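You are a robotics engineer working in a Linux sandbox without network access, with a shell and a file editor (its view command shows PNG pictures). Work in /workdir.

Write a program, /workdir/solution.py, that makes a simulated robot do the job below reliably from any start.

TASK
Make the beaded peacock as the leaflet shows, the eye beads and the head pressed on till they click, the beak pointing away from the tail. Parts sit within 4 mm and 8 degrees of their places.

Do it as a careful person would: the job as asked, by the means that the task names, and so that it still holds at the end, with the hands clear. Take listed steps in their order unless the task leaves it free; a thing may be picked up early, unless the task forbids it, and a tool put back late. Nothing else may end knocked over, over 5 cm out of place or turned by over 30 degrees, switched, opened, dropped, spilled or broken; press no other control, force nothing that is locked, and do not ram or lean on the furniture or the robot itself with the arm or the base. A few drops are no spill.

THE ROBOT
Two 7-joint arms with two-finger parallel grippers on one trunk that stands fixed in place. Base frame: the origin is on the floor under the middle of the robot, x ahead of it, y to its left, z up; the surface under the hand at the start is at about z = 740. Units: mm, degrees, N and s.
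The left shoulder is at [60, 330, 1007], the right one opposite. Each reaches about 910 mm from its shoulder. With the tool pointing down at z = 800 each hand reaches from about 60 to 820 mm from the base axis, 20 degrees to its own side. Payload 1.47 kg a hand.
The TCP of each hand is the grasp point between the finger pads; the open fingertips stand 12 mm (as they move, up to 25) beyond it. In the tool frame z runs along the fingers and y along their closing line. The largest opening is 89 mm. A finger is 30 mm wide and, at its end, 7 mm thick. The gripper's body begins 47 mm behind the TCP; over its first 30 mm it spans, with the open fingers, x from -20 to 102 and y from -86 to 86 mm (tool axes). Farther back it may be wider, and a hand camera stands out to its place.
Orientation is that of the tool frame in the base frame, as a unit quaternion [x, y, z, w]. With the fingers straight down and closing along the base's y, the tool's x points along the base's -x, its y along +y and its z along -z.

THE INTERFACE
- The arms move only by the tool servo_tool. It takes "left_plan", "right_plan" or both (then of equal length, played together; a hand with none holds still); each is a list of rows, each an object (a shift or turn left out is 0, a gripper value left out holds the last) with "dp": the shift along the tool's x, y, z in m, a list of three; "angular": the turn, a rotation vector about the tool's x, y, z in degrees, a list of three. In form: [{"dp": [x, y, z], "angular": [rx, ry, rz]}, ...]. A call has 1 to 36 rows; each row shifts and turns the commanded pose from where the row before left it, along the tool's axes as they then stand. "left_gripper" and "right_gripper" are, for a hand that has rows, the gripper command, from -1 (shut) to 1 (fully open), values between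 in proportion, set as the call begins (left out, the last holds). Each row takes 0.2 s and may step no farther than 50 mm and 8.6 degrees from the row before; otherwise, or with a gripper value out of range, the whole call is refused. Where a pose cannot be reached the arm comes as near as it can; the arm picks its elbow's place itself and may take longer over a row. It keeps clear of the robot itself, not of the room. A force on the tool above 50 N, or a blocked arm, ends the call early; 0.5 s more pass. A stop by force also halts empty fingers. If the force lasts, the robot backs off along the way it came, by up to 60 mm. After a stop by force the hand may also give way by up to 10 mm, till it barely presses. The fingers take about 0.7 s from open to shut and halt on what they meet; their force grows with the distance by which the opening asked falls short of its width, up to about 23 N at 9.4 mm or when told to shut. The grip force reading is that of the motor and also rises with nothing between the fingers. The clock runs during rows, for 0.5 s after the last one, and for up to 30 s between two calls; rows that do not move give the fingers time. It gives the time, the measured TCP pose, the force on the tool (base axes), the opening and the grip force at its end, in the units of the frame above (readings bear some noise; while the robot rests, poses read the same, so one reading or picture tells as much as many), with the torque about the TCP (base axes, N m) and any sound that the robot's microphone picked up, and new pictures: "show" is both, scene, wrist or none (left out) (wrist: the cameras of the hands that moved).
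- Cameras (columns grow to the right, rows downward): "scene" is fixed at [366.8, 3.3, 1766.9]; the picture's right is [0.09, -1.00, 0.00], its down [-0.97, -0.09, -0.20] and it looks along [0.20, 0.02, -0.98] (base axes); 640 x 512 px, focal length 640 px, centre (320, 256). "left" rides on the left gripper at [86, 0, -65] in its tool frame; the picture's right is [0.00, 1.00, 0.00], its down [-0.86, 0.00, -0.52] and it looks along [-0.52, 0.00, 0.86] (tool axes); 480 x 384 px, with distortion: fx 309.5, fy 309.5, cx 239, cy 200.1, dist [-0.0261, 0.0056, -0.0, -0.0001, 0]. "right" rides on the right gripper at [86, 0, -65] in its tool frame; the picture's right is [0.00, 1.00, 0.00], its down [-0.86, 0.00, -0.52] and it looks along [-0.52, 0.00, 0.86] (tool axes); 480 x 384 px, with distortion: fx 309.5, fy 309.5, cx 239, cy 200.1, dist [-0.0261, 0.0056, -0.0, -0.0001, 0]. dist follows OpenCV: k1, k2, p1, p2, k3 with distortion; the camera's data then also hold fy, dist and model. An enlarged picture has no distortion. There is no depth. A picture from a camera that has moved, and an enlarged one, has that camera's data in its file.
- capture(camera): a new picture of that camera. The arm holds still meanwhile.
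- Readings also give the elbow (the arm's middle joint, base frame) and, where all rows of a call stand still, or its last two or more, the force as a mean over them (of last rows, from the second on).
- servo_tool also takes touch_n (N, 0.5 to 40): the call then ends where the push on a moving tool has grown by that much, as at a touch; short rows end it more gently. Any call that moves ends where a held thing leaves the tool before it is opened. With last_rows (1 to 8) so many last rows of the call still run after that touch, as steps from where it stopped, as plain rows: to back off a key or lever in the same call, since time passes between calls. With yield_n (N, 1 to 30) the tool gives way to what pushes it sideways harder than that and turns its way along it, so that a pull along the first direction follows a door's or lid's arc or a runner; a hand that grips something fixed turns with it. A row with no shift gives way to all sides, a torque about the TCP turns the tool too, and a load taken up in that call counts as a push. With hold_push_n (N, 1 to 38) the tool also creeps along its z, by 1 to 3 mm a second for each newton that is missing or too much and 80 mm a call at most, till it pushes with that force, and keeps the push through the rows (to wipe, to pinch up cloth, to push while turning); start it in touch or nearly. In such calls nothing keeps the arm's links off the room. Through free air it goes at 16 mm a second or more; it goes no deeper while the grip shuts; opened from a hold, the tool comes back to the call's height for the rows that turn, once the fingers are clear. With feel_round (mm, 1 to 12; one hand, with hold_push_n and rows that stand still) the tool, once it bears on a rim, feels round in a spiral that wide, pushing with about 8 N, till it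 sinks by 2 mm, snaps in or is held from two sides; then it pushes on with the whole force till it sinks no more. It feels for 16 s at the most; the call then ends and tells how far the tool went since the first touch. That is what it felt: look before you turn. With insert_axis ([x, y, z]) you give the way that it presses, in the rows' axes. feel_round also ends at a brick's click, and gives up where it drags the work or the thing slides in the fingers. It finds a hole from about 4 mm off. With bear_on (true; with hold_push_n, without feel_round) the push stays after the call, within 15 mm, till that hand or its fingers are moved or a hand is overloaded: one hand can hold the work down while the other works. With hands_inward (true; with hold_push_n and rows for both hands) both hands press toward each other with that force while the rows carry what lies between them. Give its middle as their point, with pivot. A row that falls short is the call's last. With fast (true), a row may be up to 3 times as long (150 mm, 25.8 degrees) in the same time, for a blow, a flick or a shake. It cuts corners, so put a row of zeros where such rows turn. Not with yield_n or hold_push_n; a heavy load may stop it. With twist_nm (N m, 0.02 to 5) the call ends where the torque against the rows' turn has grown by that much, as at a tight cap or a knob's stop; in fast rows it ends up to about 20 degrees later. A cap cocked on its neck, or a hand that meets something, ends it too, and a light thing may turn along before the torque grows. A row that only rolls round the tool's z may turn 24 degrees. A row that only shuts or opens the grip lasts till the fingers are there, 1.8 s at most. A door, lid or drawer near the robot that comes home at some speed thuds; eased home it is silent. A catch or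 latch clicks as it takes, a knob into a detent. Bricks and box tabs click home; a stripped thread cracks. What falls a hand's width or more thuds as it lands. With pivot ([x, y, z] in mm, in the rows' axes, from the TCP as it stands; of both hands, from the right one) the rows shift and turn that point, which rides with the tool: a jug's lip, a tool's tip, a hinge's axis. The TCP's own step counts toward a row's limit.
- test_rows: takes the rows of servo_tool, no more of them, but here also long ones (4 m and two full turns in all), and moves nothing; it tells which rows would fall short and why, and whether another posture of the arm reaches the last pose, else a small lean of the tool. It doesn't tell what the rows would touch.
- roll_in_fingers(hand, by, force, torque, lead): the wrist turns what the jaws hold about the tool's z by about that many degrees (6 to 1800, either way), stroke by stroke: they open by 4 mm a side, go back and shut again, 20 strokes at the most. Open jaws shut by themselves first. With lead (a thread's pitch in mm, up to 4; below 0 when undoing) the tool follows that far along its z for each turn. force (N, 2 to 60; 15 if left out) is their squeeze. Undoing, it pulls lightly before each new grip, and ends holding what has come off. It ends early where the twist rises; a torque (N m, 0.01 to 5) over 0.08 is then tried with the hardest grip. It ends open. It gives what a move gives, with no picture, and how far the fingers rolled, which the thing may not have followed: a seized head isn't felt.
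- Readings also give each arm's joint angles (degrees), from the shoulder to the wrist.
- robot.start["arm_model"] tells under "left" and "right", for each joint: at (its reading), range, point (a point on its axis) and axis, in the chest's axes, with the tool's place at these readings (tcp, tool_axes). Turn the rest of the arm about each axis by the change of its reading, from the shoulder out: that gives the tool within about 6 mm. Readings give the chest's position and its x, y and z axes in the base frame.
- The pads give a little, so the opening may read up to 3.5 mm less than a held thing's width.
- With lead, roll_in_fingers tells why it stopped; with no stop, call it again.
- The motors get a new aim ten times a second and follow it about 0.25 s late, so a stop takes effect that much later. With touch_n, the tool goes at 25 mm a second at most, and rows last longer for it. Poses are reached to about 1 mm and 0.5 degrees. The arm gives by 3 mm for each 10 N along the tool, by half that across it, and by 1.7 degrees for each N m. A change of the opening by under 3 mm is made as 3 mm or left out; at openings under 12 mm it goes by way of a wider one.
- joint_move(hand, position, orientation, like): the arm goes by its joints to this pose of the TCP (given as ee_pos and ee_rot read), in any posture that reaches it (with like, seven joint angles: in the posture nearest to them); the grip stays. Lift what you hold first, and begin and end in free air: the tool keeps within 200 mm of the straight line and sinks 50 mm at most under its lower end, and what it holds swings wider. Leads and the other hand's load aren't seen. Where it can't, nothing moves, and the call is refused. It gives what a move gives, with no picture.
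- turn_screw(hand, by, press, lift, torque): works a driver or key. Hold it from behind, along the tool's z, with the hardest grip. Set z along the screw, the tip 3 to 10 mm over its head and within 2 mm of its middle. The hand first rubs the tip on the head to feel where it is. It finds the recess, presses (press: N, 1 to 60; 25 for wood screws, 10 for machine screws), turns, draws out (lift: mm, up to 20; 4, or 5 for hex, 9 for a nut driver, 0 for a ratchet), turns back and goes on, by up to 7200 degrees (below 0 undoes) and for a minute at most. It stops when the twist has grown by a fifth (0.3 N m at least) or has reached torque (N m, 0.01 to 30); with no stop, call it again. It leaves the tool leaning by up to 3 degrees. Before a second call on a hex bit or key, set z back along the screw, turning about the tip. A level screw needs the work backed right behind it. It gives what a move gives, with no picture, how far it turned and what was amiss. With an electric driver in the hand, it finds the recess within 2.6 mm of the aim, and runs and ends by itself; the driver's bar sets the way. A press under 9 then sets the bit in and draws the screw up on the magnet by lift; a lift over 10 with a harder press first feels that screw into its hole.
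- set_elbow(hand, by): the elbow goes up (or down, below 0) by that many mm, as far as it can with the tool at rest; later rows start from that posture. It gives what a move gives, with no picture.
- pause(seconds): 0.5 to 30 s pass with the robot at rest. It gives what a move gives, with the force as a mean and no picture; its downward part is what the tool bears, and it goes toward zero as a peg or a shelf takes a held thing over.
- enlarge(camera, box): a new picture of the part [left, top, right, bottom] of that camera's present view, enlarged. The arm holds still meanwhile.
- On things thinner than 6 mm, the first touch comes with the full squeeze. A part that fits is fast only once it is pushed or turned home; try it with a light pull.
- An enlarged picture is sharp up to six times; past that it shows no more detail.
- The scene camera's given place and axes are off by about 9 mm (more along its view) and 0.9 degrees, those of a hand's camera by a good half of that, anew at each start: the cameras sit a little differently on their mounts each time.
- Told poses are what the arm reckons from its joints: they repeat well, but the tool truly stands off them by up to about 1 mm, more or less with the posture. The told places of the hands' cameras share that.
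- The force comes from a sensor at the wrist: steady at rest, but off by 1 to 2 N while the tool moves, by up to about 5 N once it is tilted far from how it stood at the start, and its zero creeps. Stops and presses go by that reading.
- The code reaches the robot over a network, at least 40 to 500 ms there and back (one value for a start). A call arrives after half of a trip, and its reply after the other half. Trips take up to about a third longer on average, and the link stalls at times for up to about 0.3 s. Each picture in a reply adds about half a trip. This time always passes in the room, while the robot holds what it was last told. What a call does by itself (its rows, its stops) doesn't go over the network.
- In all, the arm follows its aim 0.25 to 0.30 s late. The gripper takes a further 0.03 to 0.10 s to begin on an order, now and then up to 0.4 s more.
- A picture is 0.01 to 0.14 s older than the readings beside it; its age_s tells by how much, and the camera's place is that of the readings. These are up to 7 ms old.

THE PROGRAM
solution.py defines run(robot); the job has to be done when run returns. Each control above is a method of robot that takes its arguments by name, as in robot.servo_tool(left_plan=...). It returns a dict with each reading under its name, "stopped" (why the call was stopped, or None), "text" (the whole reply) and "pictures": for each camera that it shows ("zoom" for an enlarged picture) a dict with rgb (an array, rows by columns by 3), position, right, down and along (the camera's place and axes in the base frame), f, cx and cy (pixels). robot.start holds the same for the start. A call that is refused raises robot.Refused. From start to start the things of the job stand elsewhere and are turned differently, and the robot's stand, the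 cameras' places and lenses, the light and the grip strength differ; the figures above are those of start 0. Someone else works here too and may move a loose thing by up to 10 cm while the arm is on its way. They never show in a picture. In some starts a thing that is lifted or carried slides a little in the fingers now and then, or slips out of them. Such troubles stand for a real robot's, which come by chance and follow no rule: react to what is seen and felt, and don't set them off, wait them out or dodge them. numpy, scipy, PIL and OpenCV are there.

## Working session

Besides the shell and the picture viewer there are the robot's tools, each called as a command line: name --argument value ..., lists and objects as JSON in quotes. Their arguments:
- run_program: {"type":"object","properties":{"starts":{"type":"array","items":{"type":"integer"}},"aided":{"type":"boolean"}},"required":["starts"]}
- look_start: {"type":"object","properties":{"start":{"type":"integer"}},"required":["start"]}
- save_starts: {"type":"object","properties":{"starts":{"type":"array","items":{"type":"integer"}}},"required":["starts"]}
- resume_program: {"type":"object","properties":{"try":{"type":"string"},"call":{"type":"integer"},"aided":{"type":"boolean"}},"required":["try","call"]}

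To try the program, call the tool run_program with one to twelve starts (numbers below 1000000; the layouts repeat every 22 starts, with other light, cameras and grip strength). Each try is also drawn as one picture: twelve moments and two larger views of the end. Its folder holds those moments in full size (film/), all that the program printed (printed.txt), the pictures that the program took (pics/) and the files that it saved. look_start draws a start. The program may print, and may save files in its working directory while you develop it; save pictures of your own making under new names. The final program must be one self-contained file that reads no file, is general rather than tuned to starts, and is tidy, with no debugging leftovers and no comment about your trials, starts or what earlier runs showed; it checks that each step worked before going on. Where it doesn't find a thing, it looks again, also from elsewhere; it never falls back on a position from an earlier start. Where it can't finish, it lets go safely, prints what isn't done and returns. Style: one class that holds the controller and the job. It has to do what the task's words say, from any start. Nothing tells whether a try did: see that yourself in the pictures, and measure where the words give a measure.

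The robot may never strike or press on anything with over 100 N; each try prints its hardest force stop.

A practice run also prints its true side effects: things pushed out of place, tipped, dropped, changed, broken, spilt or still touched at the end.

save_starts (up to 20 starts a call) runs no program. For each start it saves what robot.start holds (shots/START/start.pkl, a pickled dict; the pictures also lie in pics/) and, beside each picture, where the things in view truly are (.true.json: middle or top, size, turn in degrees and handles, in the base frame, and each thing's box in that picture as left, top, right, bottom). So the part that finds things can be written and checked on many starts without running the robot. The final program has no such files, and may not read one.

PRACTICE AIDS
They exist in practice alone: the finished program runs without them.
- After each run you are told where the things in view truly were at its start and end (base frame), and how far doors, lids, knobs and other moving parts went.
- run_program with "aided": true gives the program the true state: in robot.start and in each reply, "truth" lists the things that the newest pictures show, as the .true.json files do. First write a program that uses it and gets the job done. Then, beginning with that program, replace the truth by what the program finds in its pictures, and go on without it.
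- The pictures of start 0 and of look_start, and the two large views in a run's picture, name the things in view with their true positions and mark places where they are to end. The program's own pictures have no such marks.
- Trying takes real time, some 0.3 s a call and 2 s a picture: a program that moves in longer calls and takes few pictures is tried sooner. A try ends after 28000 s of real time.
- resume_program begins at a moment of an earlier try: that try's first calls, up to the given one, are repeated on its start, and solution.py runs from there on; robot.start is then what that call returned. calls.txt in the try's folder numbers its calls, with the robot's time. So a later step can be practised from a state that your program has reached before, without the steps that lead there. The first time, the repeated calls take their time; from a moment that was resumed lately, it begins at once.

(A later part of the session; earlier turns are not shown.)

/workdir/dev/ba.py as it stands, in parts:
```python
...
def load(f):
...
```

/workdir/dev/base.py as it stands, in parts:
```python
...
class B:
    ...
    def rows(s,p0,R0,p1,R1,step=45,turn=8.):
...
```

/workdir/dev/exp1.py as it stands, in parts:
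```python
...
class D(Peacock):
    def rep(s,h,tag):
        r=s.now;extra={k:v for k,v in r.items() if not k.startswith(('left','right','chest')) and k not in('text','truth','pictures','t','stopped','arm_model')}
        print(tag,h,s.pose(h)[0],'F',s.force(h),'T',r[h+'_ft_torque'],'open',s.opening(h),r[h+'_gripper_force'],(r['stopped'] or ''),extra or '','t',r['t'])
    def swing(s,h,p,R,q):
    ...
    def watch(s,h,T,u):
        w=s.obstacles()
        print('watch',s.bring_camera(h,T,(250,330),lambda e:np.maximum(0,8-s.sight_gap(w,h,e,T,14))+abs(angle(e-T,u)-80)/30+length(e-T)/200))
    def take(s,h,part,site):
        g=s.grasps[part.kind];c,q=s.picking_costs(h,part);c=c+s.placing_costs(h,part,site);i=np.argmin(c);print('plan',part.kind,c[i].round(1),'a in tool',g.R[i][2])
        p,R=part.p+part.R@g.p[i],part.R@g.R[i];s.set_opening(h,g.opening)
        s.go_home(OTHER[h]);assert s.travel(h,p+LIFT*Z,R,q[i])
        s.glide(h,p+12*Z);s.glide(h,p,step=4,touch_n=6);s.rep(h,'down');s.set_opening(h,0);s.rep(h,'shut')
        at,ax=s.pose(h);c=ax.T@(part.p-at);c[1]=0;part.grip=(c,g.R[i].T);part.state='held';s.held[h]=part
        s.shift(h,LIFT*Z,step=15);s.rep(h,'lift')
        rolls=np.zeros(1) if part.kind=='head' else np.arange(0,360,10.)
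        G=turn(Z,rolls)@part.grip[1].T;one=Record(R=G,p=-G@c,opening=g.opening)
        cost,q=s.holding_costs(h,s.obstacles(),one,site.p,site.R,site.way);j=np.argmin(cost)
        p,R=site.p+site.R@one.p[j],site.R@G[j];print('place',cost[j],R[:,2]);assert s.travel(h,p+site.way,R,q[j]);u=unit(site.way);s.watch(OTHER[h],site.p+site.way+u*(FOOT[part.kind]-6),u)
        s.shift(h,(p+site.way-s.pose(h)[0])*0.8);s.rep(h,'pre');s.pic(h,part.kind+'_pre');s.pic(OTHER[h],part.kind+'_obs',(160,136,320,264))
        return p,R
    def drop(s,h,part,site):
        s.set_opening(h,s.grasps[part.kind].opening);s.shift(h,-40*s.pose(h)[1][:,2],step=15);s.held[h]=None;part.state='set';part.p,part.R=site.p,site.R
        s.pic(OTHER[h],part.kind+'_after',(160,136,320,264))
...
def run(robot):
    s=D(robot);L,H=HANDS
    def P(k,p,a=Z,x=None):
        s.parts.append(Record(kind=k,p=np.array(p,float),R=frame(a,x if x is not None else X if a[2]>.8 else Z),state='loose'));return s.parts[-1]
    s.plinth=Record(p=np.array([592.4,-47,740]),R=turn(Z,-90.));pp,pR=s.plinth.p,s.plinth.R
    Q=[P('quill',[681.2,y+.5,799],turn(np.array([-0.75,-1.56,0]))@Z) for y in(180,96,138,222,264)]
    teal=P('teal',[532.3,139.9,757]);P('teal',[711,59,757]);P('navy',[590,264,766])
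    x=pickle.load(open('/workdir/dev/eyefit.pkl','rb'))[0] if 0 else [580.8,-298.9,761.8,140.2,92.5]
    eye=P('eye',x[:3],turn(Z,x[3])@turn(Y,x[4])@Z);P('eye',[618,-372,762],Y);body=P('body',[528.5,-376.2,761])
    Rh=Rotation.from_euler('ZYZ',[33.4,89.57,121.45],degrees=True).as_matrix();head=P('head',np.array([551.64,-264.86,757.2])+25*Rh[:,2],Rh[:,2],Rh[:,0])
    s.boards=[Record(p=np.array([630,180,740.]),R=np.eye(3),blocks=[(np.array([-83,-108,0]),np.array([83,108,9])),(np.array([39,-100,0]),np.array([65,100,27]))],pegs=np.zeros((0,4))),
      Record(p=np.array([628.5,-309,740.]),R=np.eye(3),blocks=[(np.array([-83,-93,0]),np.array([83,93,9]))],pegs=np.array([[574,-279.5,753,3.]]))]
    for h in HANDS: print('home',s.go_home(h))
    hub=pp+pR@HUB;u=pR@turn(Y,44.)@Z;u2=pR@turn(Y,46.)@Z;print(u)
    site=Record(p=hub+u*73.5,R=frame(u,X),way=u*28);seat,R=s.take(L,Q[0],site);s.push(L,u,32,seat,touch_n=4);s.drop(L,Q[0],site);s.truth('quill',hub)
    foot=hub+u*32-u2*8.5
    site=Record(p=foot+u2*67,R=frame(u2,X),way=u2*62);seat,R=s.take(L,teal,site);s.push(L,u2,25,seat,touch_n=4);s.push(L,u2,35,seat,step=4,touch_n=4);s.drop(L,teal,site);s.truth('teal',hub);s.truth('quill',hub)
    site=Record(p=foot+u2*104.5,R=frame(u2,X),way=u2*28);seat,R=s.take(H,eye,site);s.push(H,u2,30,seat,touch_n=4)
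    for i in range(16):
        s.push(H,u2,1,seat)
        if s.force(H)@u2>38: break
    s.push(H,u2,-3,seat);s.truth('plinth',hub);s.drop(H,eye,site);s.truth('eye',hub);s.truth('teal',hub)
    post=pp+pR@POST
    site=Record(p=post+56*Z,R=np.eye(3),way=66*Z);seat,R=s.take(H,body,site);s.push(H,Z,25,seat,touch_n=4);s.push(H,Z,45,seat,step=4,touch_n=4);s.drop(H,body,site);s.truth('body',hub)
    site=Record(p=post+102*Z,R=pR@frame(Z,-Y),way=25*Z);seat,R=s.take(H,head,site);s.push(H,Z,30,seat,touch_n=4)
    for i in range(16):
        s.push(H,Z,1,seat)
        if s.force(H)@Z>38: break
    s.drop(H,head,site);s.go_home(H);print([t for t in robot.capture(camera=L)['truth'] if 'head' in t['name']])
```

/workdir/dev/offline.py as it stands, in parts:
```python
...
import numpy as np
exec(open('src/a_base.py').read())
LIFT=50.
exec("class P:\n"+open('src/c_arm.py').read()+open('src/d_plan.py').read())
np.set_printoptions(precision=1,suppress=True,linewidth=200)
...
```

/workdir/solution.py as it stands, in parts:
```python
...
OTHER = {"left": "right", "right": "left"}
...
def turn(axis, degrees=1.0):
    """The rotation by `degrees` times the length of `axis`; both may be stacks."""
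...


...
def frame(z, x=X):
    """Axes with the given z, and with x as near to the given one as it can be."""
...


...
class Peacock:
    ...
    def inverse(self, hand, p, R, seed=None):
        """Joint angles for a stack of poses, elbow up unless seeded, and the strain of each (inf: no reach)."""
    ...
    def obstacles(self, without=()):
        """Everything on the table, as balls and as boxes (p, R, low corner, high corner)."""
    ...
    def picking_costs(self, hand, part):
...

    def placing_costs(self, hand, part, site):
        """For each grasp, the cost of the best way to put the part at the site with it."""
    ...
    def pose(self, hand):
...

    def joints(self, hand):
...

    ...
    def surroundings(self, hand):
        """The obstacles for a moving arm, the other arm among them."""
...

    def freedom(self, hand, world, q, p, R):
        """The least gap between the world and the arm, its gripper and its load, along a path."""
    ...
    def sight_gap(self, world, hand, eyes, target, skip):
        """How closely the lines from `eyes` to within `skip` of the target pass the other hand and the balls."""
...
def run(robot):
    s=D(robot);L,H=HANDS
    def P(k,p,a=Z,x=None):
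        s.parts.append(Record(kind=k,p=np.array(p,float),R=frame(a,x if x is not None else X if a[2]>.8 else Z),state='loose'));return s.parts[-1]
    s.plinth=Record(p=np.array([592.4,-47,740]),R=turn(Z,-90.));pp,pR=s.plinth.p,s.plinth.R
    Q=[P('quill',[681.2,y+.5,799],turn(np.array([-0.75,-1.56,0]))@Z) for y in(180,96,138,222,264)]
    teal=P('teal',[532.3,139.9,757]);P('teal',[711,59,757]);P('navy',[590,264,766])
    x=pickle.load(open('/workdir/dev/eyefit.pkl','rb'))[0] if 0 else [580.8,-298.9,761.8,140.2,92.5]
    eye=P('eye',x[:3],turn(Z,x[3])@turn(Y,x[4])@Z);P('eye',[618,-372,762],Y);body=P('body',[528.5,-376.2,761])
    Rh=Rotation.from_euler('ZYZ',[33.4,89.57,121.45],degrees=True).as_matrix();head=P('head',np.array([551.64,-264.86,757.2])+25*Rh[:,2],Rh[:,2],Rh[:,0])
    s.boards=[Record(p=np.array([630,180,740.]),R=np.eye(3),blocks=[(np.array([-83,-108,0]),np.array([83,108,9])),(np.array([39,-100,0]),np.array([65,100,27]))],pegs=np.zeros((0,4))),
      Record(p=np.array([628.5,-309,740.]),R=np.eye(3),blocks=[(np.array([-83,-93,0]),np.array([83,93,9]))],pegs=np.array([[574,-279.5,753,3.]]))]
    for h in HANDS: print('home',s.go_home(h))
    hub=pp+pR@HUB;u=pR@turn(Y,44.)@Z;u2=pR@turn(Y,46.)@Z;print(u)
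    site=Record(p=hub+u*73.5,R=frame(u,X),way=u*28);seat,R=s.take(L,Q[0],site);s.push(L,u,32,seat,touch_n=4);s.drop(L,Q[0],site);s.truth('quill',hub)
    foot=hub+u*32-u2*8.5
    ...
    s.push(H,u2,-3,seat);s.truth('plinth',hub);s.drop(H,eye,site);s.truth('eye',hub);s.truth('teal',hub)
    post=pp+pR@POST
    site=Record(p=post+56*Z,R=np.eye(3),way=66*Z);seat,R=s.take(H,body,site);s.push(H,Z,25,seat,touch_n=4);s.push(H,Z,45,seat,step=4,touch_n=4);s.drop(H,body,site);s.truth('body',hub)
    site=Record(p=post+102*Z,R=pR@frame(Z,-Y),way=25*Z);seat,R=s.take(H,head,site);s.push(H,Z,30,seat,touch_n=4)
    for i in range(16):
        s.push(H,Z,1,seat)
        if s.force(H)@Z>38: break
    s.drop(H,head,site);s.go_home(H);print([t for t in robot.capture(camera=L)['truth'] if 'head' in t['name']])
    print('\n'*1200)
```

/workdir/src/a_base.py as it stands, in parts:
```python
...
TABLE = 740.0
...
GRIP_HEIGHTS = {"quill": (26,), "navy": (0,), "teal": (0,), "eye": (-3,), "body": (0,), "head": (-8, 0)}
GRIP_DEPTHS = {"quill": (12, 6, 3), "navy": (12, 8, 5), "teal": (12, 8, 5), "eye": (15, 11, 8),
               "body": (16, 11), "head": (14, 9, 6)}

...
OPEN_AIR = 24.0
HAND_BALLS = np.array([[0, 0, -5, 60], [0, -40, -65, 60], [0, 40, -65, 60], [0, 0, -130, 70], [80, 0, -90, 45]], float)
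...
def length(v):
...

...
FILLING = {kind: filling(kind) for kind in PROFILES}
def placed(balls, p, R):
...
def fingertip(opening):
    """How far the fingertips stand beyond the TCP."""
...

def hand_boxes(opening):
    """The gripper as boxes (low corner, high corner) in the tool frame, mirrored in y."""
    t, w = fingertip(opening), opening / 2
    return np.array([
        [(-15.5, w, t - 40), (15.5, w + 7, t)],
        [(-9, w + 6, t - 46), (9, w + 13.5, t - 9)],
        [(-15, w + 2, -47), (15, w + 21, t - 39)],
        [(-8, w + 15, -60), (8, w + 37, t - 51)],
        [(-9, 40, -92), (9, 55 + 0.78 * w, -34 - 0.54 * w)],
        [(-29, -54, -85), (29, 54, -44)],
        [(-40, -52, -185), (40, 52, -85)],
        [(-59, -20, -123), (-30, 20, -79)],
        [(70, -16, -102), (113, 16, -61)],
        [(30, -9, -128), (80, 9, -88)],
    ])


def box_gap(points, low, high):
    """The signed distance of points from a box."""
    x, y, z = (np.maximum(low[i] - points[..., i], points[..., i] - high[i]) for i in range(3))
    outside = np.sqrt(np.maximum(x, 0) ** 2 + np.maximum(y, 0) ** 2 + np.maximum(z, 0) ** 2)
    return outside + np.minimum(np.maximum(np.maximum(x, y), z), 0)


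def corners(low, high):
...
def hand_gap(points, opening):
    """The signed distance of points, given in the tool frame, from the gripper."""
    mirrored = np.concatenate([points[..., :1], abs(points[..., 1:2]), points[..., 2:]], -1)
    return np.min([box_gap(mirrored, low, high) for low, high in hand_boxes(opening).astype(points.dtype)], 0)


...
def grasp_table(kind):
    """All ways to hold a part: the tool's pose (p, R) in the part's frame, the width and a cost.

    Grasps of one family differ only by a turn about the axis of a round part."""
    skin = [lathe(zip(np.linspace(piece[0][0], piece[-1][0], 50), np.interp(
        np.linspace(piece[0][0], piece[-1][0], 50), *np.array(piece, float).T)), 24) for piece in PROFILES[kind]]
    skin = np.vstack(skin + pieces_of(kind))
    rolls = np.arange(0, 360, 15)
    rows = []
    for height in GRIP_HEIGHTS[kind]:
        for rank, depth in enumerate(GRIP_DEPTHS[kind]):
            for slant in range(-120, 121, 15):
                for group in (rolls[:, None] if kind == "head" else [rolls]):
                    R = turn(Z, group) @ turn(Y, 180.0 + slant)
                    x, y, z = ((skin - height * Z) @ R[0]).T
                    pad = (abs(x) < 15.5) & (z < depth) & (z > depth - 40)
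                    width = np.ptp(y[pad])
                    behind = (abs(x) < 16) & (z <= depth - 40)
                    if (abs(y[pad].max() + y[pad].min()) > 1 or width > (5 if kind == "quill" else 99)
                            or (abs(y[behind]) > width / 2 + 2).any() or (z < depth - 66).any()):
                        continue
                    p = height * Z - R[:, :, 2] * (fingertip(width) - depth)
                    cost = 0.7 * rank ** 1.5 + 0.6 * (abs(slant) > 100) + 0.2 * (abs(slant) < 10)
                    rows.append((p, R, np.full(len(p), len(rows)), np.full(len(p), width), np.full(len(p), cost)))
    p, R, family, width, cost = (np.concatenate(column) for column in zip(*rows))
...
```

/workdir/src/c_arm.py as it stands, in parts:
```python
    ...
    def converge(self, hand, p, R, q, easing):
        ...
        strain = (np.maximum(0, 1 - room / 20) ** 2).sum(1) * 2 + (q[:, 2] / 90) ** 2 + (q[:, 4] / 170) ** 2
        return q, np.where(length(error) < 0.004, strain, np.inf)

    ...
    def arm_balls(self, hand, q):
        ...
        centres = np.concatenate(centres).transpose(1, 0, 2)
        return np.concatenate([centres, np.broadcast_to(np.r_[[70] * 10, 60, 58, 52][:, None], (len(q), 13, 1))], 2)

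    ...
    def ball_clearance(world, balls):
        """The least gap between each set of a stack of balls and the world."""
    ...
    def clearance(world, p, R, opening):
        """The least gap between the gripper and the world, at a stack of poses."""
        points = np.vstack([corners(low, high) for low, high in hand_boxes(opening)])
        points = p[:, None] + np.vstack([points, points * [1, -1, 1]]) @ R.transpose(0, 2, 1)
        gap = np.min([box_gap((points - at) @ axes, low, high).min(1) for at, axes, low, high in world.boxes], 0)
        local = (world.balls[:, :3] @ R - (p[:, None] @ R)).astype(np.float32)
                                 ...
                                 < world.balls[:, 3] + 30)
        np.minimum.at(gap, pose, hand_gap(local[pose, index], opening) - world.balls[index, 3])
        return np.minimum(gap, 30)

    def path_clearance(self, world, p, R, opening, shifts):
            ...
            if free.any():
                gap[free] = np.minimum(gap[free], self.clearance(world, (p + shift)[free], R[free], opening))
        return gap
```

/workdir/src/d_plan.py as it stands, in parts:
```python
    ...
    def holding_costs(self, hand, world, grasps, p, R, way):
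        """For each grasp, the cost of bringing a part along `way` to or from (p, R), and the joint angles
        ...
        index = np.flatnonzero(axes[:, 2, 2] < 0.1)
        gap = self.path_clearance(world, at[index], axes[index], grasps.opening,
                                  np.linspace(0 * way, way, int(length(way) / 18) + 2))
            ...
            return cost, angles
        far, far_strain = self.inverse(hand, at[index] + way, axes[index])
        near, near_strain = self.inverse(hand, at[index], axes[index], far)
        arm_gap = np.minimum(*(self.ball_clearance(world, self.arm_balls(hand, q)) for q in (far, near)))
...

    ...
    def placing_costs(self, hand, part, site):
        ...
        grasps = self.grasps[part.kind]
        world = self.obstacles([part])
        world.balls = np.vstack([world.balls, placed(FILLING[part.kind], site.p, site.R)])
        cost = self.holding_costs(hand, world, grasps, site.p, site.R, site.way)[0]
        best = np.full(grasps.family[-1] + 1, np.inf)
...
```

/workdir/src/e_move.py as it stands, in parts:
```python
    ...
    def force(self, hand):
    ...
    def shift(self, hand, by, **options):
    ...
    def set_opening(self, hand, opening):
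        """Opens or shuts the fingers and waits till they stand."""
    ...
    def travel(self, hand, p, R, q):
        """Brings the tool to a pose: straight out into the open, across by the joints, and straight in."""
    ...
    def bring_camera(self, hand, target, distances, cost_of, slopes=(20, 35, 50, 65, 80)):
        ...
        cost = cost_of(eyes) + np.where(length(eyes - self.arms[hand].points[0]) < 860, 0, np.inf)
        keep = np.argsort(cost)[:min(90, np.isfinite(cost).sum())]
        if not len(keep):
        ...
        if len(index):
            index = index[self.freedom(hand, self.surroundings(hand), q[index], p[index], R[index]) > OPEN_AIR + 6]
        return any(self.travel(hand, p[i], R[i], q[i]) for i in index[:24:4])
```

View /workdir/v/a.png

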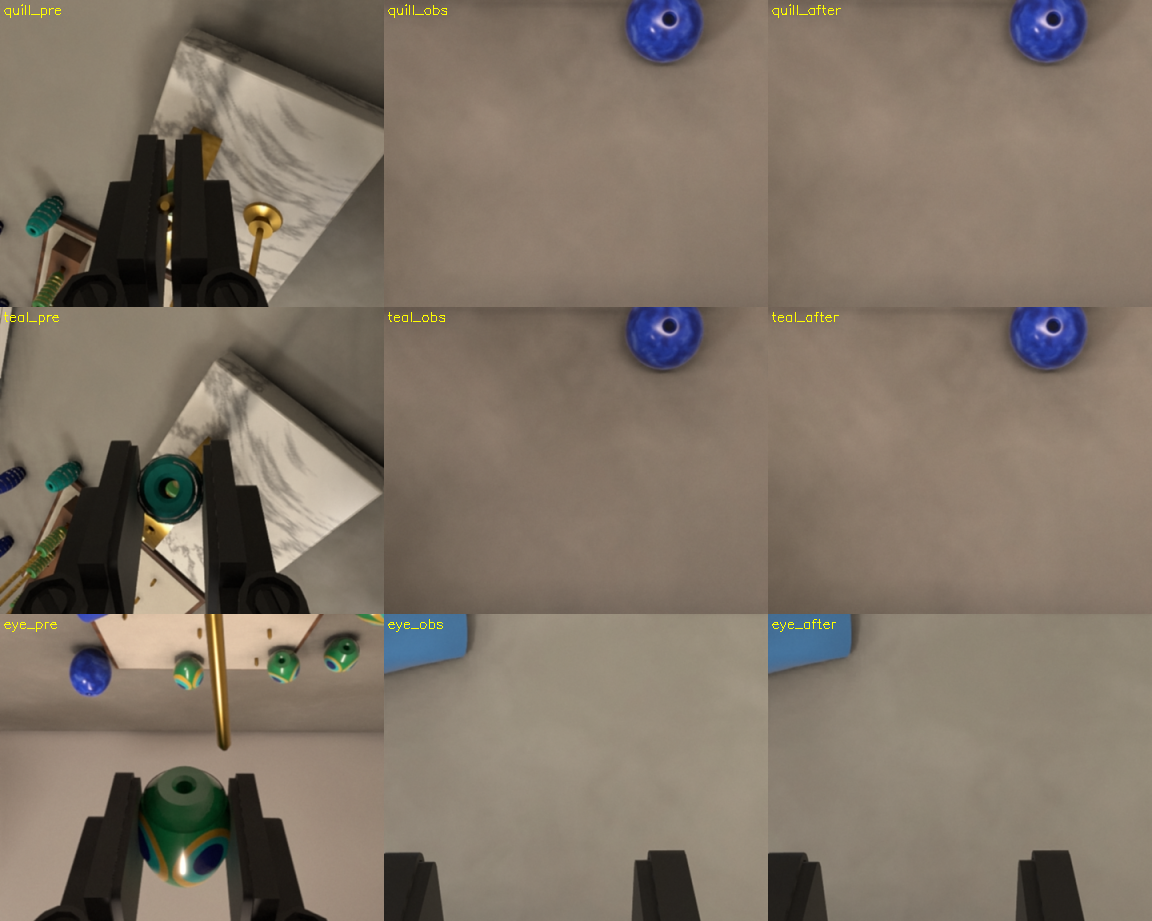

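```bash
cd /workdir; cat > dev/fake.py <<'E'
import pickle,numpy as np
from scipy.spatial.transform import Rotation
class Fake:
    class Refused(Exception): pass
    def __init__(s,i):
        s.start=pickle.load(open(f'/workdir/shots/{i}/start.pkl','rb'));s.now=dict(s.start);s.c=None
    def put(s,h,p,R,q):
        s.now=dict(s.now);s.now.update({h+'_ee_pos':list(p),h+'_ee_rot':list(Rotation.from_matrix(R).as_quat()),h+'_joint angles':list(q),'t':s.now['t']+1})
    def joint_move(s,hand,position,orientation,like):
        s.put(hand,position,Rotation.from_quat(orientation).as_matrix(),like);return s.now
    def servo_tool(s,**k):
        for h in('left','right'):
            if h+'_plan' in k:
                p,R=np.array(s.now[h+'_ee_pos']),Rotation.from_quat(s.now[h+'_ee_rot']).as_matrix();q=np.array(s.now[h+'_joint angles'])
                for r in k[h+'_plan']:
                    p=p+R@np.array(r.get('dp',[0,0,0]))*1000;R=R@Rotation.from_rotvec(np.radians(r.get('angular',[0,0,0]))).as_matrix()
                    q=s.c.inverse(h,p[None],R[None],q)[0][0]
                s.put(h,p,R,q)
                if h+'_gripper' in k: s.now[h+'_opening']=max(44.5*(k[h+'_gripper']+1),18 if k[h+'_gripper']==-1 else 0)
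        return s.now
    def enlarge(s,**k): return {'pictures':{'zoom':{'rgb':np.zeros((4,4,3),np.uint8)}}}
    def capture(s,**k): return {'truth':[]}
E
cat > /tmp/a.py <<'E'
import sys,os; sys.path[:0]=['/workdir','/workdir/dev']; os.chdir('/tmp')
import solution as S, numpy as np
from solution import *
from fake import Fake
r=Fake(4)
class D2(S.D):
    def __init__(s,r): super().__init__(r); r.c=s
    def watch(s,h,T,u):
        w=s.obstacles();o=OTHER[h];print('worker',s.joints(o),s.pose(o)[0])
        ways = np.array([turn(Z, float(a)) @ turn(Y, 90.0 - slope) @ Z for slope in (20,35,50,65) for a in range(0, 360, 30)]);e=T+260*ways
        print(s.sight_gap(w,h,e,T,14).reshape(4,-1))
        place,axes=s.mounts[h];rolls=np.arange(0,360,45.)
        R = (frame(T - e, Y)[:, None] @ turn(Z, rolls) @ turn(X, -4.0) @ axes.T).reshape(-1, 3, 3);p=np.repeat(e,8,0)-R@place
        q,st=s.inverse(h,p,R);f=s.freedom(h,s.surroundings(h),q,p,R);print(np.where(np.isfinite(st),f,-99).reshape(4,12,8).max(2));raise SystemExit
S.D=D2;S.run(r)
E
python3 /tmp/a.py
```

```text
home True
home True
[ 0.  -0.7  0.7]
plan quill 1.6 a in tool [ 0.7  0.  -0.7]
down left [671.  183.4 834.2] F [0. 0. 0.] T [-0.01, 0.0, 0.0] open 13.99999999920002 0.1   t 7.0
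shut left [671.  183.4 834.2] F [0. 0. 0.] T [-0.01, 0.0, 0.0] open 18 0.1   t 9.0
lift left [671.  183.4 884.2] F [0. 0. 0.] T [-0.01, 0.0, 0.0] open 18 0.1   t 10.0
place 0.0077371063153810465 [ 0.3  0.  -1. ]
worker [ 45.1  48.4  -2.5  63.9 -13.6  56.9 -22. ] [ 614.4 -136.   881.6]
[[ 11.    6.8   2.8   2.6   2.8   2.3  11.   14.4  16.7  17.1  16.7  14.4]
 [ 12.6   8.8   6.1   6.    6.1   8.8  12.6  15.6  11.8   2.4  14.2  15.6]
 [ 14.   11.    9.2   9.4   9.2  11.   14.    2.2 -12.7   2.5   6.2  16.2]
 [ 15.   13.2  12.2  12.4  12.2  13.2   9.6 -10.4 -21.9 -16.2  -1.   13.6]]
[[-99.  -99.  -99.  -99.   16.2  30.   28.   29.1  19.3   1.2  21.8 -99. ]
 [-99.  -99.  -99.  -61.6 -10.2  30.  -21.6  21.5  21.3  25.1   8.9 -99. ]
 [-99.  -99.  -99.  -37.1 -24.3  -1.8   1.9   9.1 -16.4  -4.2 -29.2 -13.7]
 [-23.  -20.  -20.7 -16.2 -33.5 -32.7 -55.1 -37.  -32.6 -32.4 -42.3 -43.6]]
```

```bash
cd /workdir; sed -i 's/np.r_\[\[70\] \* 10, 60, 58, 52\]/np.r_[[62] * 10, 55, 52, 46]/' src/c_arm.py; sed -i 's/> OPEN_AIR + 6\]/> OPEN_AIR + 3]/' src/e_move.py; cat src/[a-e]_*.py dev/exp1.py > solution.py;  cat > /tmp/a.py <<'E'
import sys,os; sys.path[:0]=['/workdir','/workdir/dev']; os.chdir('/tmp')
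import solution as S, numpy as np
from solution import *
from fake import Fake
r=Fake(4)
class D2(S.D):
    def __init__(s,r): super().__init__(r); r.c=s
    def rep(s,*a): pass
    def push(s,h,u,d,*a,**k): s.shift(h,-u*d*(d>1))
    def take(s,h,part,site):
        if part.kind=='head':
            g=s.grasps['head'];c=s.picking_costs(h,part)[0];d=s.placing_costs(h,part,site)
            psi=np.degrees(np.arctan2(g.R[:,2,0],-g.R[:,2,2])).round();th=np.degrees(np.arctan2(-g.R[:,0,1],g.R[:,1,1])).round()
            for i in np.flatnonzero(np.isfinite(c)): print('pick',psi[i],th[i],g.p[i],g.width[i].round(1),c[i].round(1),d[i].round(1))
            print(sorted({(int(psi[i]),int(th[i])) for i in np.flatnonzero(np.isfinite(d))}))
        return super().take(h,part,site)
S.D=D2;S.run(r)
E
python3 /tmp/a.py 2>&1 | cut -c1-900
```

```text
home True
home True
[ 0.  -0.7  0.7]
plan quill 1.6 a in tool [ 0.7  0.  -0.7]
place 0.0077371063153810465 [ 0.3  0.  -1. ]
watch False
plan teal 4.8 a in tool [ 0.7  0.  -0.7]
place 0.5254856596968139 [ 0.5  0.1 -0.9]
watch True
plan eye 3.5 a in tool [-1.  0.  0.]
place 0.46476020484580366 [ 0.  -0.7 -0.7]
watch True
plan body 2.2 a in tool [ 0.3  0.  -1. ]
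place 0.3093671511609123 [ 0.3  0.  -1. ]
watch True
[(-75, -165), (-75, 165), (-75, 180), (-60, -165), (-60, 165), (-60, 180), (-45, -165), (-45, 165), (-45, 180), (-30, -165), (-30, -15), (-30, 0), (-30, 165), (-30, 180), (-15, -165), (-15, -15), (-15, 0), (-15, 15), (-15, 165), (-15, 180), (0, -165), (0, -15), (0, 0), (0, 15), (0, 165), (0, 180), (15, -165), (15, -15), (15, 0), (15, 15), (15, 165), (15, 180), (30, -15), (30, 0), (30, 15), (30, 165), (30, 180), (45, -15), (45, 0), (45, 15), (60, -15), (60, 0), (60, 15), (75, -15), (75, 0), (75, 15), (90, -30), (90, -15), (90, 0)]
plan head inf a in tool [-0.9  0.   0.5]
Traceback (most recent call last):
  File "/tmp/a.py", line 17, in <module>
    S.D=D2;S.run(r)
           ~~~~~^^^
  File "/workdir/solution.py", line 628, in run
    site=Record(p=post+102*Z,R=pR@frame(Z,-Y),way=25*Z);seat,R=s.take(H,head,site);s.push(H,Z,30,seat,touch_n=4)
                                                               ~~~~~~^^^^^^^^^^^^^
  File "/tmp/a.py", line 16, in take
    return super().take(h,part,site)
           ~~~~~~~~~~~~^^^^^^^^^^^^^
  File "/workdir/solution.py", line 589, in take
    s.go_home(OTHER[h]);assert s.travel(h,p+LIFT*Z,R,q[i])
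                               ~~~~~~~~^^^^^^^^^^^^^^^^^^^
AssertionError
```

```bash
cd /workdir; python3 - <<'E'
s=open('src/a_base.py').read()
a=s.index('def hand_boxes');b=s.index('def box_gap')
s=s[:a]+'''def hand_boxes(opening):
    """The gripper as boxes in the tool frame, mirrored in y; indexed by box, low or high, axis and opening."""
    t, w = fingertip(opening), opening / 2
    boxes = [
        [(-15.5, w, t - 40), (15.5, w + 7, t)],
        [(-9, w + 6, t - 46), (9, w + 13.5, t - 9)],
        [(-15, w + 2, -47), (15, w + 21, t - 39)],
        [(-8, w + 15, -60), (8, w + 37, t - 51)],
        [(-9, 40, -92), (9, 55 + 0.78 * w, -34 - 0.54 * w)],
        [(-29, -54, -85), (29, 54, -44)],
        [(-40, -52, -185), (40, 52, -85)],
        [(-59, -20, -123), (-30, 20, -79)],
        [(70, -16, -102), (113, 16, -61)],
        [(30, -9, -128), (80, 9, -88)],
    ]
    return np.array([[[0 * w + value for value in corner] for corner in box] for box in boxes], np.float32)


'''+s[b:]
s=s.replace("hand_boxes(opening).astype(points.dtype)]","hand_boxes(opening)]")
s=s.replace('''GRIP_DEPTHS = {"quill": (12, 6, 3), "navy": (12, 8, 5), "teal": (12, 8, 5), "eye": (15, 11, 8),
               "body": (16, 11), "head": (14, 9, 6)}''','''GRIP_DEPTHS = {"quill": (12, 6, 3), "navy": (12, 7, 4), "teal": (12, 7, 4), "eye": (15, 10, 6),
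               "body": (16, 11, 7), "head": (14, 7, 4.5)}
# How to close in on a part: which of those depths, the room to spare between the fingers, and the cost.
GRIP_STYLES = ((0, 10, 0.0), (1, 10, 0.4), (1, 5, 1.0), (2, 5, 2.5))''')
s=s.replace('''        for rank, depth in enumerate(GRIP_DEPTHS[kind]):
''','''        for rank, spare, price in GRIP_STYLES:
            depth = GRIP_DEPTHS[kind][rank]
''')
a=s.index("                    cost = 0.7 * rank")
s=s[:a]+'''                    cost = price + 0.6 * (abs(slant) > 100) + 0.2 * (abs(slant) < 10)
                    rows.append([p, R] + [np.full(len(p), v) for v in (len(rows), width, max(width + spare, 13), cost)])
    p, R, family, width, opening, cost = (np.concatenate(column) for column in zip(*rows))
    return Record(p=p, R=R, family=family, width=width, opening=opening, cost=cost)
'''
open('src/a_base.py','w').write(s)
s=open('src/c_arm.py').read()
s=s.replace('''        points = np.vstack([corners(low, high) for low, high in hand_boxes(opening)])
        points = p[:, None] + np.vstack([points, points * [1, -1, 1]]) @ R.transpose(0, 2, 1)
''','''        opening = np.broadcast_to(np.float32(opening), len(p))
        points = np.vstack([corners(low, high) for low, high in hand_boxes(opening)]).transpose(2, 0, 1)
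        points = p[:, None] + np.hstack([points, points * [1, -1, 1]]) @ R.transpose(0, 2, 1)
''').replace("hand_gap(local[pose, index], opening)","hand_gap(local[pose, index], opening[pose])").replace("R[free], opening))","R[free], opening[free]))")
s=s.replace("np.where(length(error) < 0.004, strain, np.inf)","np.where((length(error) < 0.004) & (points[:, 5, 2] > TABLE + 70), strain, np.inf)")
open('src/c_arm.py','w').write(s)
s=open('src/d_plan.py').read()
s=s.replace("axes[index], grasps.opening,","axes[index], grasps.opening[index],")
open('src/d_plan.py','w').write(s)
s=open('src/e_move.py').read()
a=s.index("        keep = np.argsort(cost)")
s=s[:a]+'''        order = np.argsort(cost)[:np.isfinite(cost).sum()]
        world, rolls = self.surroundings(hand), np.arange(0, 360, 45.0)
        place, axes = self.mounts[hand]
        options = []
        for first in range(0, len(order), 60):
            batch = order[first:first + 60]
            if len(options) > 8 and cost[batch[0]] > min(option[0] for option in options) - 0.7:
                break
            R = (frame(target - eyes[batch], Y)[:, None] @ turn(Z, rolls) @ turn(X, -4.0) @ axes.T).reshape(-1, 3, 3)
            p, price = np.repeat(eyes[batch], len(rolls), 0) - R @ place, np.repeat(cost[batch], len(rolls))
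            keep = (R[:, 2, 2] < 0.1) & (self.ball_clearance(world, placed(HAND_BALLS, p, R)) > 0)
            if keep.any():
                p, R, price = p[keep], R[keep], price[keep]
                q, strain = self.inverse(hand, p, R)
                price += strain + abs(q - self.joints(hand)).max(1) / 150
                free = np.isfinite(price) & (self.freedom(hand, world, q, p, R) > OPEN_AIR + 3)
                options += zip(price[free], p[free], R[free], q[free])
        options.sort(key=lambda option: option[0])
        return any(self.travel(hand, *option[1:]) for option in options[:18:3])
'''
open('src/e_move.py','w').write(s)
s=open('dev/exp1.py').read()
s=s.replace("s.set_opening(h,g.opening)","s.set_opening(h,g.opening[i]);part.open=g.opening[i]").replace("opening=g.opening)","opening=np.full(len(G),part.open))").replace("s.grasps[part.kind].opening)","part.open)").replace("(250,330)","(250,320,400)")
s=s.replace("s.push(L,u,32,seat,touch_n=4);","s.push(L,u,32,seat,touch_n=4)\n    for i in range(8):\n        if s.force(L)@u<12: s.push(L,u,2,seat)\n    ")
s=s.replace("(r['stopped'] or ''),extra or ''","(r['stopped'] or '')[:40],{k:v for k,v in extra.items() if 'stopped' not in k} or ''")
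s=s.replace("    print('\\n'*1200)","")
open('dev/exp1.py','w').write(s)
E
cat src/[a-e]_*.py dev/exp1.py > solution.py; time python3 /tmp/a.py 2>&1 | cut -c1-1200
```

```text
home True
home True
[ 0.  -0.7  0.7]
plan quill 1.6 a in tool [ 0.7  0.  -0.7]
place 0.0077371063153810465 [ 0.3  0.  -1. ]
watch True
plan teal 4.6 a in tool [ 0.7  0.  -0.7]
place 0.5478879093964351 [ 0.5  0.1 -0.9]
watch True
plan eye 3.0 a in tool [-1.  0.  0.]
place 0.4648687569418731 [ 0.  -0.7 -0.7]
watch True
plan body 1.9 a in tool [ 0.3  0.  -1. ]
place 0.3093671511609123 [ 0.3  0.  -1. ]
watch True
pick -90.0 -120.0 [10.5 18.1 -8. ] 17.1 4.3 inf
pick 90.0 60.0 [10.5 18.1 -8. ] 17.1 4.3 inf
[(-75, -165), (-75, 165), (-75, 180), (-60, -165), (-60, 165), (-60, 180), (-45, -165), (-45, 165), (-45, 180), (-30, -165), (-30, -15), (-30, 0), (-30, 165), (-30, 180), (-15, -165), (-15, -15), (-15, 0), (-15, 15), (-15, 165), (-15, 180), (0, -165), (0, -15), (0, 0), (0, 15), (0, 165), (0, 180), (15, -165), (15, -15), (15, 0), (15, 15), (15, 165), (15, 180), (30, -15), (30, 0), (30, 15), (30, 165), (30, 180), (45, -15), (45, 0), (45, 15), (60, -15), (60, 0), (60, 15), (75, -15), (75, 0), (75, 15), (90, -15), (90, 0)]
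plan head inf a in tool [-0.9  0.   0.5]
Traceback (most recent call last):
  File "/tmp/a.py", line 17, in <module>
    S.D=D2;S.run(r)
           ~~~~~^^^
  File "/workdir/solution.py", line 642, in run
    site=Record(p=post+102*Z,R=pR@frame(Z,-Y),way=25*Z);seat,R=s.take(H,head,site);s.push(H,Z,30,seat,touch_n=4)
                                                               ~~~~~~^^^^^^^^^^^^^
  File "/tmp/a.py", line 16, in take
    return super().take(h,part,site)
           ~~~~~~~~~~~~^^^^^^^^^^^^^
  File "/workdir/solution.py", line 600, in take
    s.go_home(OTHER[h]);assert s.travel(h,p+LIFT*Z,R,q[i])
                               ~~~~~~~~^^^^^^^^^^^^^^^^^^^
AssertionError
real	0m11.354s
user	0m13.384s
sys	0m1.140s
```

```bash
cd /workdir; python3 - <<'E'
s=open('src/a_base.py').read()
s=s.replace('''# How to close in on a part: which of those depths, the room to spare between the fingers, and the cost.
GRIP_STYLES = ((0, 10, 0.0), (1, 10, 0.4), (1, 5, 1.0), (2, 5, 2.5))''','''# How to close on a part: which of those depths, how far off the pads' middle, the room to spare, and the cost.
GRIP_STYLES = ((0, 0, 10, 0.0), (1, 0, 10, 0.4), (1, 8, 10, 0.7), (1, -8, 10, 0.7), (1, 0, 5, 1.0),
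               (1, 8, 5, 1.4), (1, -8, 5, 1.4), (2, 0, 5, 2.5), (2, 10, 5, 3.0), (2, -10, 5, 3.0))''')
s=s.replace('"navy": (12, 7, 4), "teal": (12, 7, 4)','"navy": (12, 6.5, 4), "teal": (12, 6.5, 4)').replace('"head": (14, 7, 4.5)','"head": (14, 6, 4)').replace('"eye": (15, 10, 6)','"eye": (15, 9, 5)')
s=s.replace("for rank, spare, price in","for rank, aside, spare, price in")
s=s.replace("x, y, z = ((skin - height * Z) @ R[0]).T","x, y, z = ((skin - height * Z) @ R[0] + aside * X).T")
s=s.replace("p = height * Z - R[:, :, 2] * (fingertip(width) - depth)","p = height * Z - R @ (aside, 0, fingertip(width) - depth)")
open('src/a_base.py','w').write(s)
s=open('src/d_plan.py').read()
s=s.replace('''        world = self.obstacles([part])
        world.balls = np.vstack([world.balls, placed(FILLING[part.kind], site.p, site.R)])
        cost = self.holding_costs(hand, world, grasps''','''        cost = self.holding_costs(hand, self.obstacles([part]), grasps''')
s=s.replace('''        far, far_strain = self.inverse(hand, at[index] + way, axes[index])
''','''        _, first, alike = np.unique(axes[index].round(3).reshape(-1, 9) + 0.0, True, True, axis=0)
        seeds = self.inverse(hand, at[index[first]] + way, axes[index[first]])[0]
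        far, far_strain = self.inverse(hand, at[index] + way, axes[index], seeds[alike.ravel()])
''')
open('src/d_plan.py','w').write(s)
s=open('dev/exp1.py').read()
s=s.replace("c=ax.T@(part.p-at);c[1]=0;","c=ax.T@(part.p-at);c[1]=0;")
open('dev/exp1.py','w').write(s)
E
cat src/[a-e]_*.py dev/exp1.py > solution.py; time python3 /tmp/a.py 2>&1 | cut -c1-200
```

```text
home True
home True
[ 0.  -0.7  0.7]
plan quill 0.8 a in tool [ 0.7  0.  -0.7]
place 0.007737106315381048 [ 0.3  0.  -1. ]
watch True
plan teal 2.0 a in tool [ 0.7  0.  -0.7]
place 0.5395360505713305 [ 0.5  0.2 -0.9]
watch True
plan eye 2.1 a in tool [-1.  0.  0.]
place 0.4648141859615168 [ 0.  -0.7 -0.7]
watch True
plan body 1.5 a in tool [ 0.3  0.  -1. ]
place 0.3093671511609123 [ 0.3  0.  -1. ]
watch True
pick -90.0 -120.0 [ 9.7 16.8 -8. ] 17.1 4.0 inf
pick 90.0 60.0 [ 9.7 16.8 -8. ] 17.1 4.0 4.0
pick -90.0 -120.0 [ 9.7 16.8 -8. ] 17.1 3.8 inf
pick 90.0 60.0 [ 9.7 16.8 -8. ] 17.1 3.8 4.6
pick 90.0 60.0 [  9.7  16.8 -16. ] 17.4 4.2 inf
pick -90.0 -120.0 [  9.7  16.8 -16. ] 17.4 4.2 inf
pick -90.0 -120.0 [10.7 18.5 -8. ] 17.1 4.3 inf
pick 90.0 60.0 [10.7 18.5 -8. ] 17.1 4.3 4.6
pick 60.0 60.0 [11.8 20.4 -5.9] 16.2 5.8 inf
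pick 75.0 60.0 [ 11.6  20.1 -12.1] 17.3 5.0 inf
pick 90.0 60.0 [ 10.7  18.5 -18. ] 17.4 4.7 inf
pick -90.0 -120.0 [ 10.7  18.5 -18. ] 17.4 4.7 inf
pick -75.0 -120.0 [ 11.6  20.1 -12.1] 17.3 5.2 inf
pick -60.0 -120.0 [11.8 20.4 -5.9] 16.2 6.2 inf
pick 90.0 60.0 [ 9.7 16.8 -8. ] 17.1 4.3 4.0
pick -90.0 -120.0 [ 9.7 16.8 -8. ] 17.1 4.3 inf
pick 90.0 60.0 [ 9.7 16.8 -8. ] 17.1 4.2 4.6
pick -90.0 -120.0 [ 9.7 16.8 -8. ] 17.1 4.2 inf
pick 75.0 60.0 [11.6 20.2 -4.1] 16.6 5.6 3.9
pick 90.0 60.0 [ 10.7  18.5 -10. ] 17.4 4.7 5.8
pick -90.0 -120.0 [ 10.7  18.5 -10. ] 17.4 4.7 inf
pick -75.0 -120.0 [11.6 20.2 -4.1] 16.6 5.8 3.6
[(-75, -165), (-75, -150), (-75, -135), (-75, -120), (-75, 120), (-75, 135), (-75, 150), (-75, 165), (-75, 180), (-60, -165), (-60, 105), (-60, 165), (-60, 180), (-45, -165), (-45, -120), (-45, -105),
plan head 8.0 a in tool [ 1.  0. -0.]
place 3.995802886208018 [ 0.5  0.9 -0. ]
watch True
[]
real	0m16.580s
user	0m18.074s
sys	0m2.512s
```

```bash
cd /workdir && ls && wc -l src/* dev/*
```

```text
__pycache__
dev
pics
runs
shots
show_truth.py
solution.py
src
start0
v
   218 src/a_base.py
    28 src/b_init.py
   128 src/c_arm.py
    39 src/d_plan.py
   165 src/e_move.py
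    88 dev/ba.py
    35 dev/ba2.py
   132 dev/ba_all.pkl
    17 dev/ba_toldcam.pkl
    17 dev/ba_toldtcp.pkl
    93 dev/base.py
    69 dev/exp1.py
     0 dev/eyefit.pkl
    22 dev/fake.py
     1 dev/headfit.pkl
    20 dev/kin0.py
    16 dev/m1.py
    25 dev/m2.py
    38 dev/m3.py
    49 dev/m4.py
    30 dev/m5.py
    70 dev/meas.py
    55 dev/offline.py
    14 dev/sheet.py
  1369 total
```

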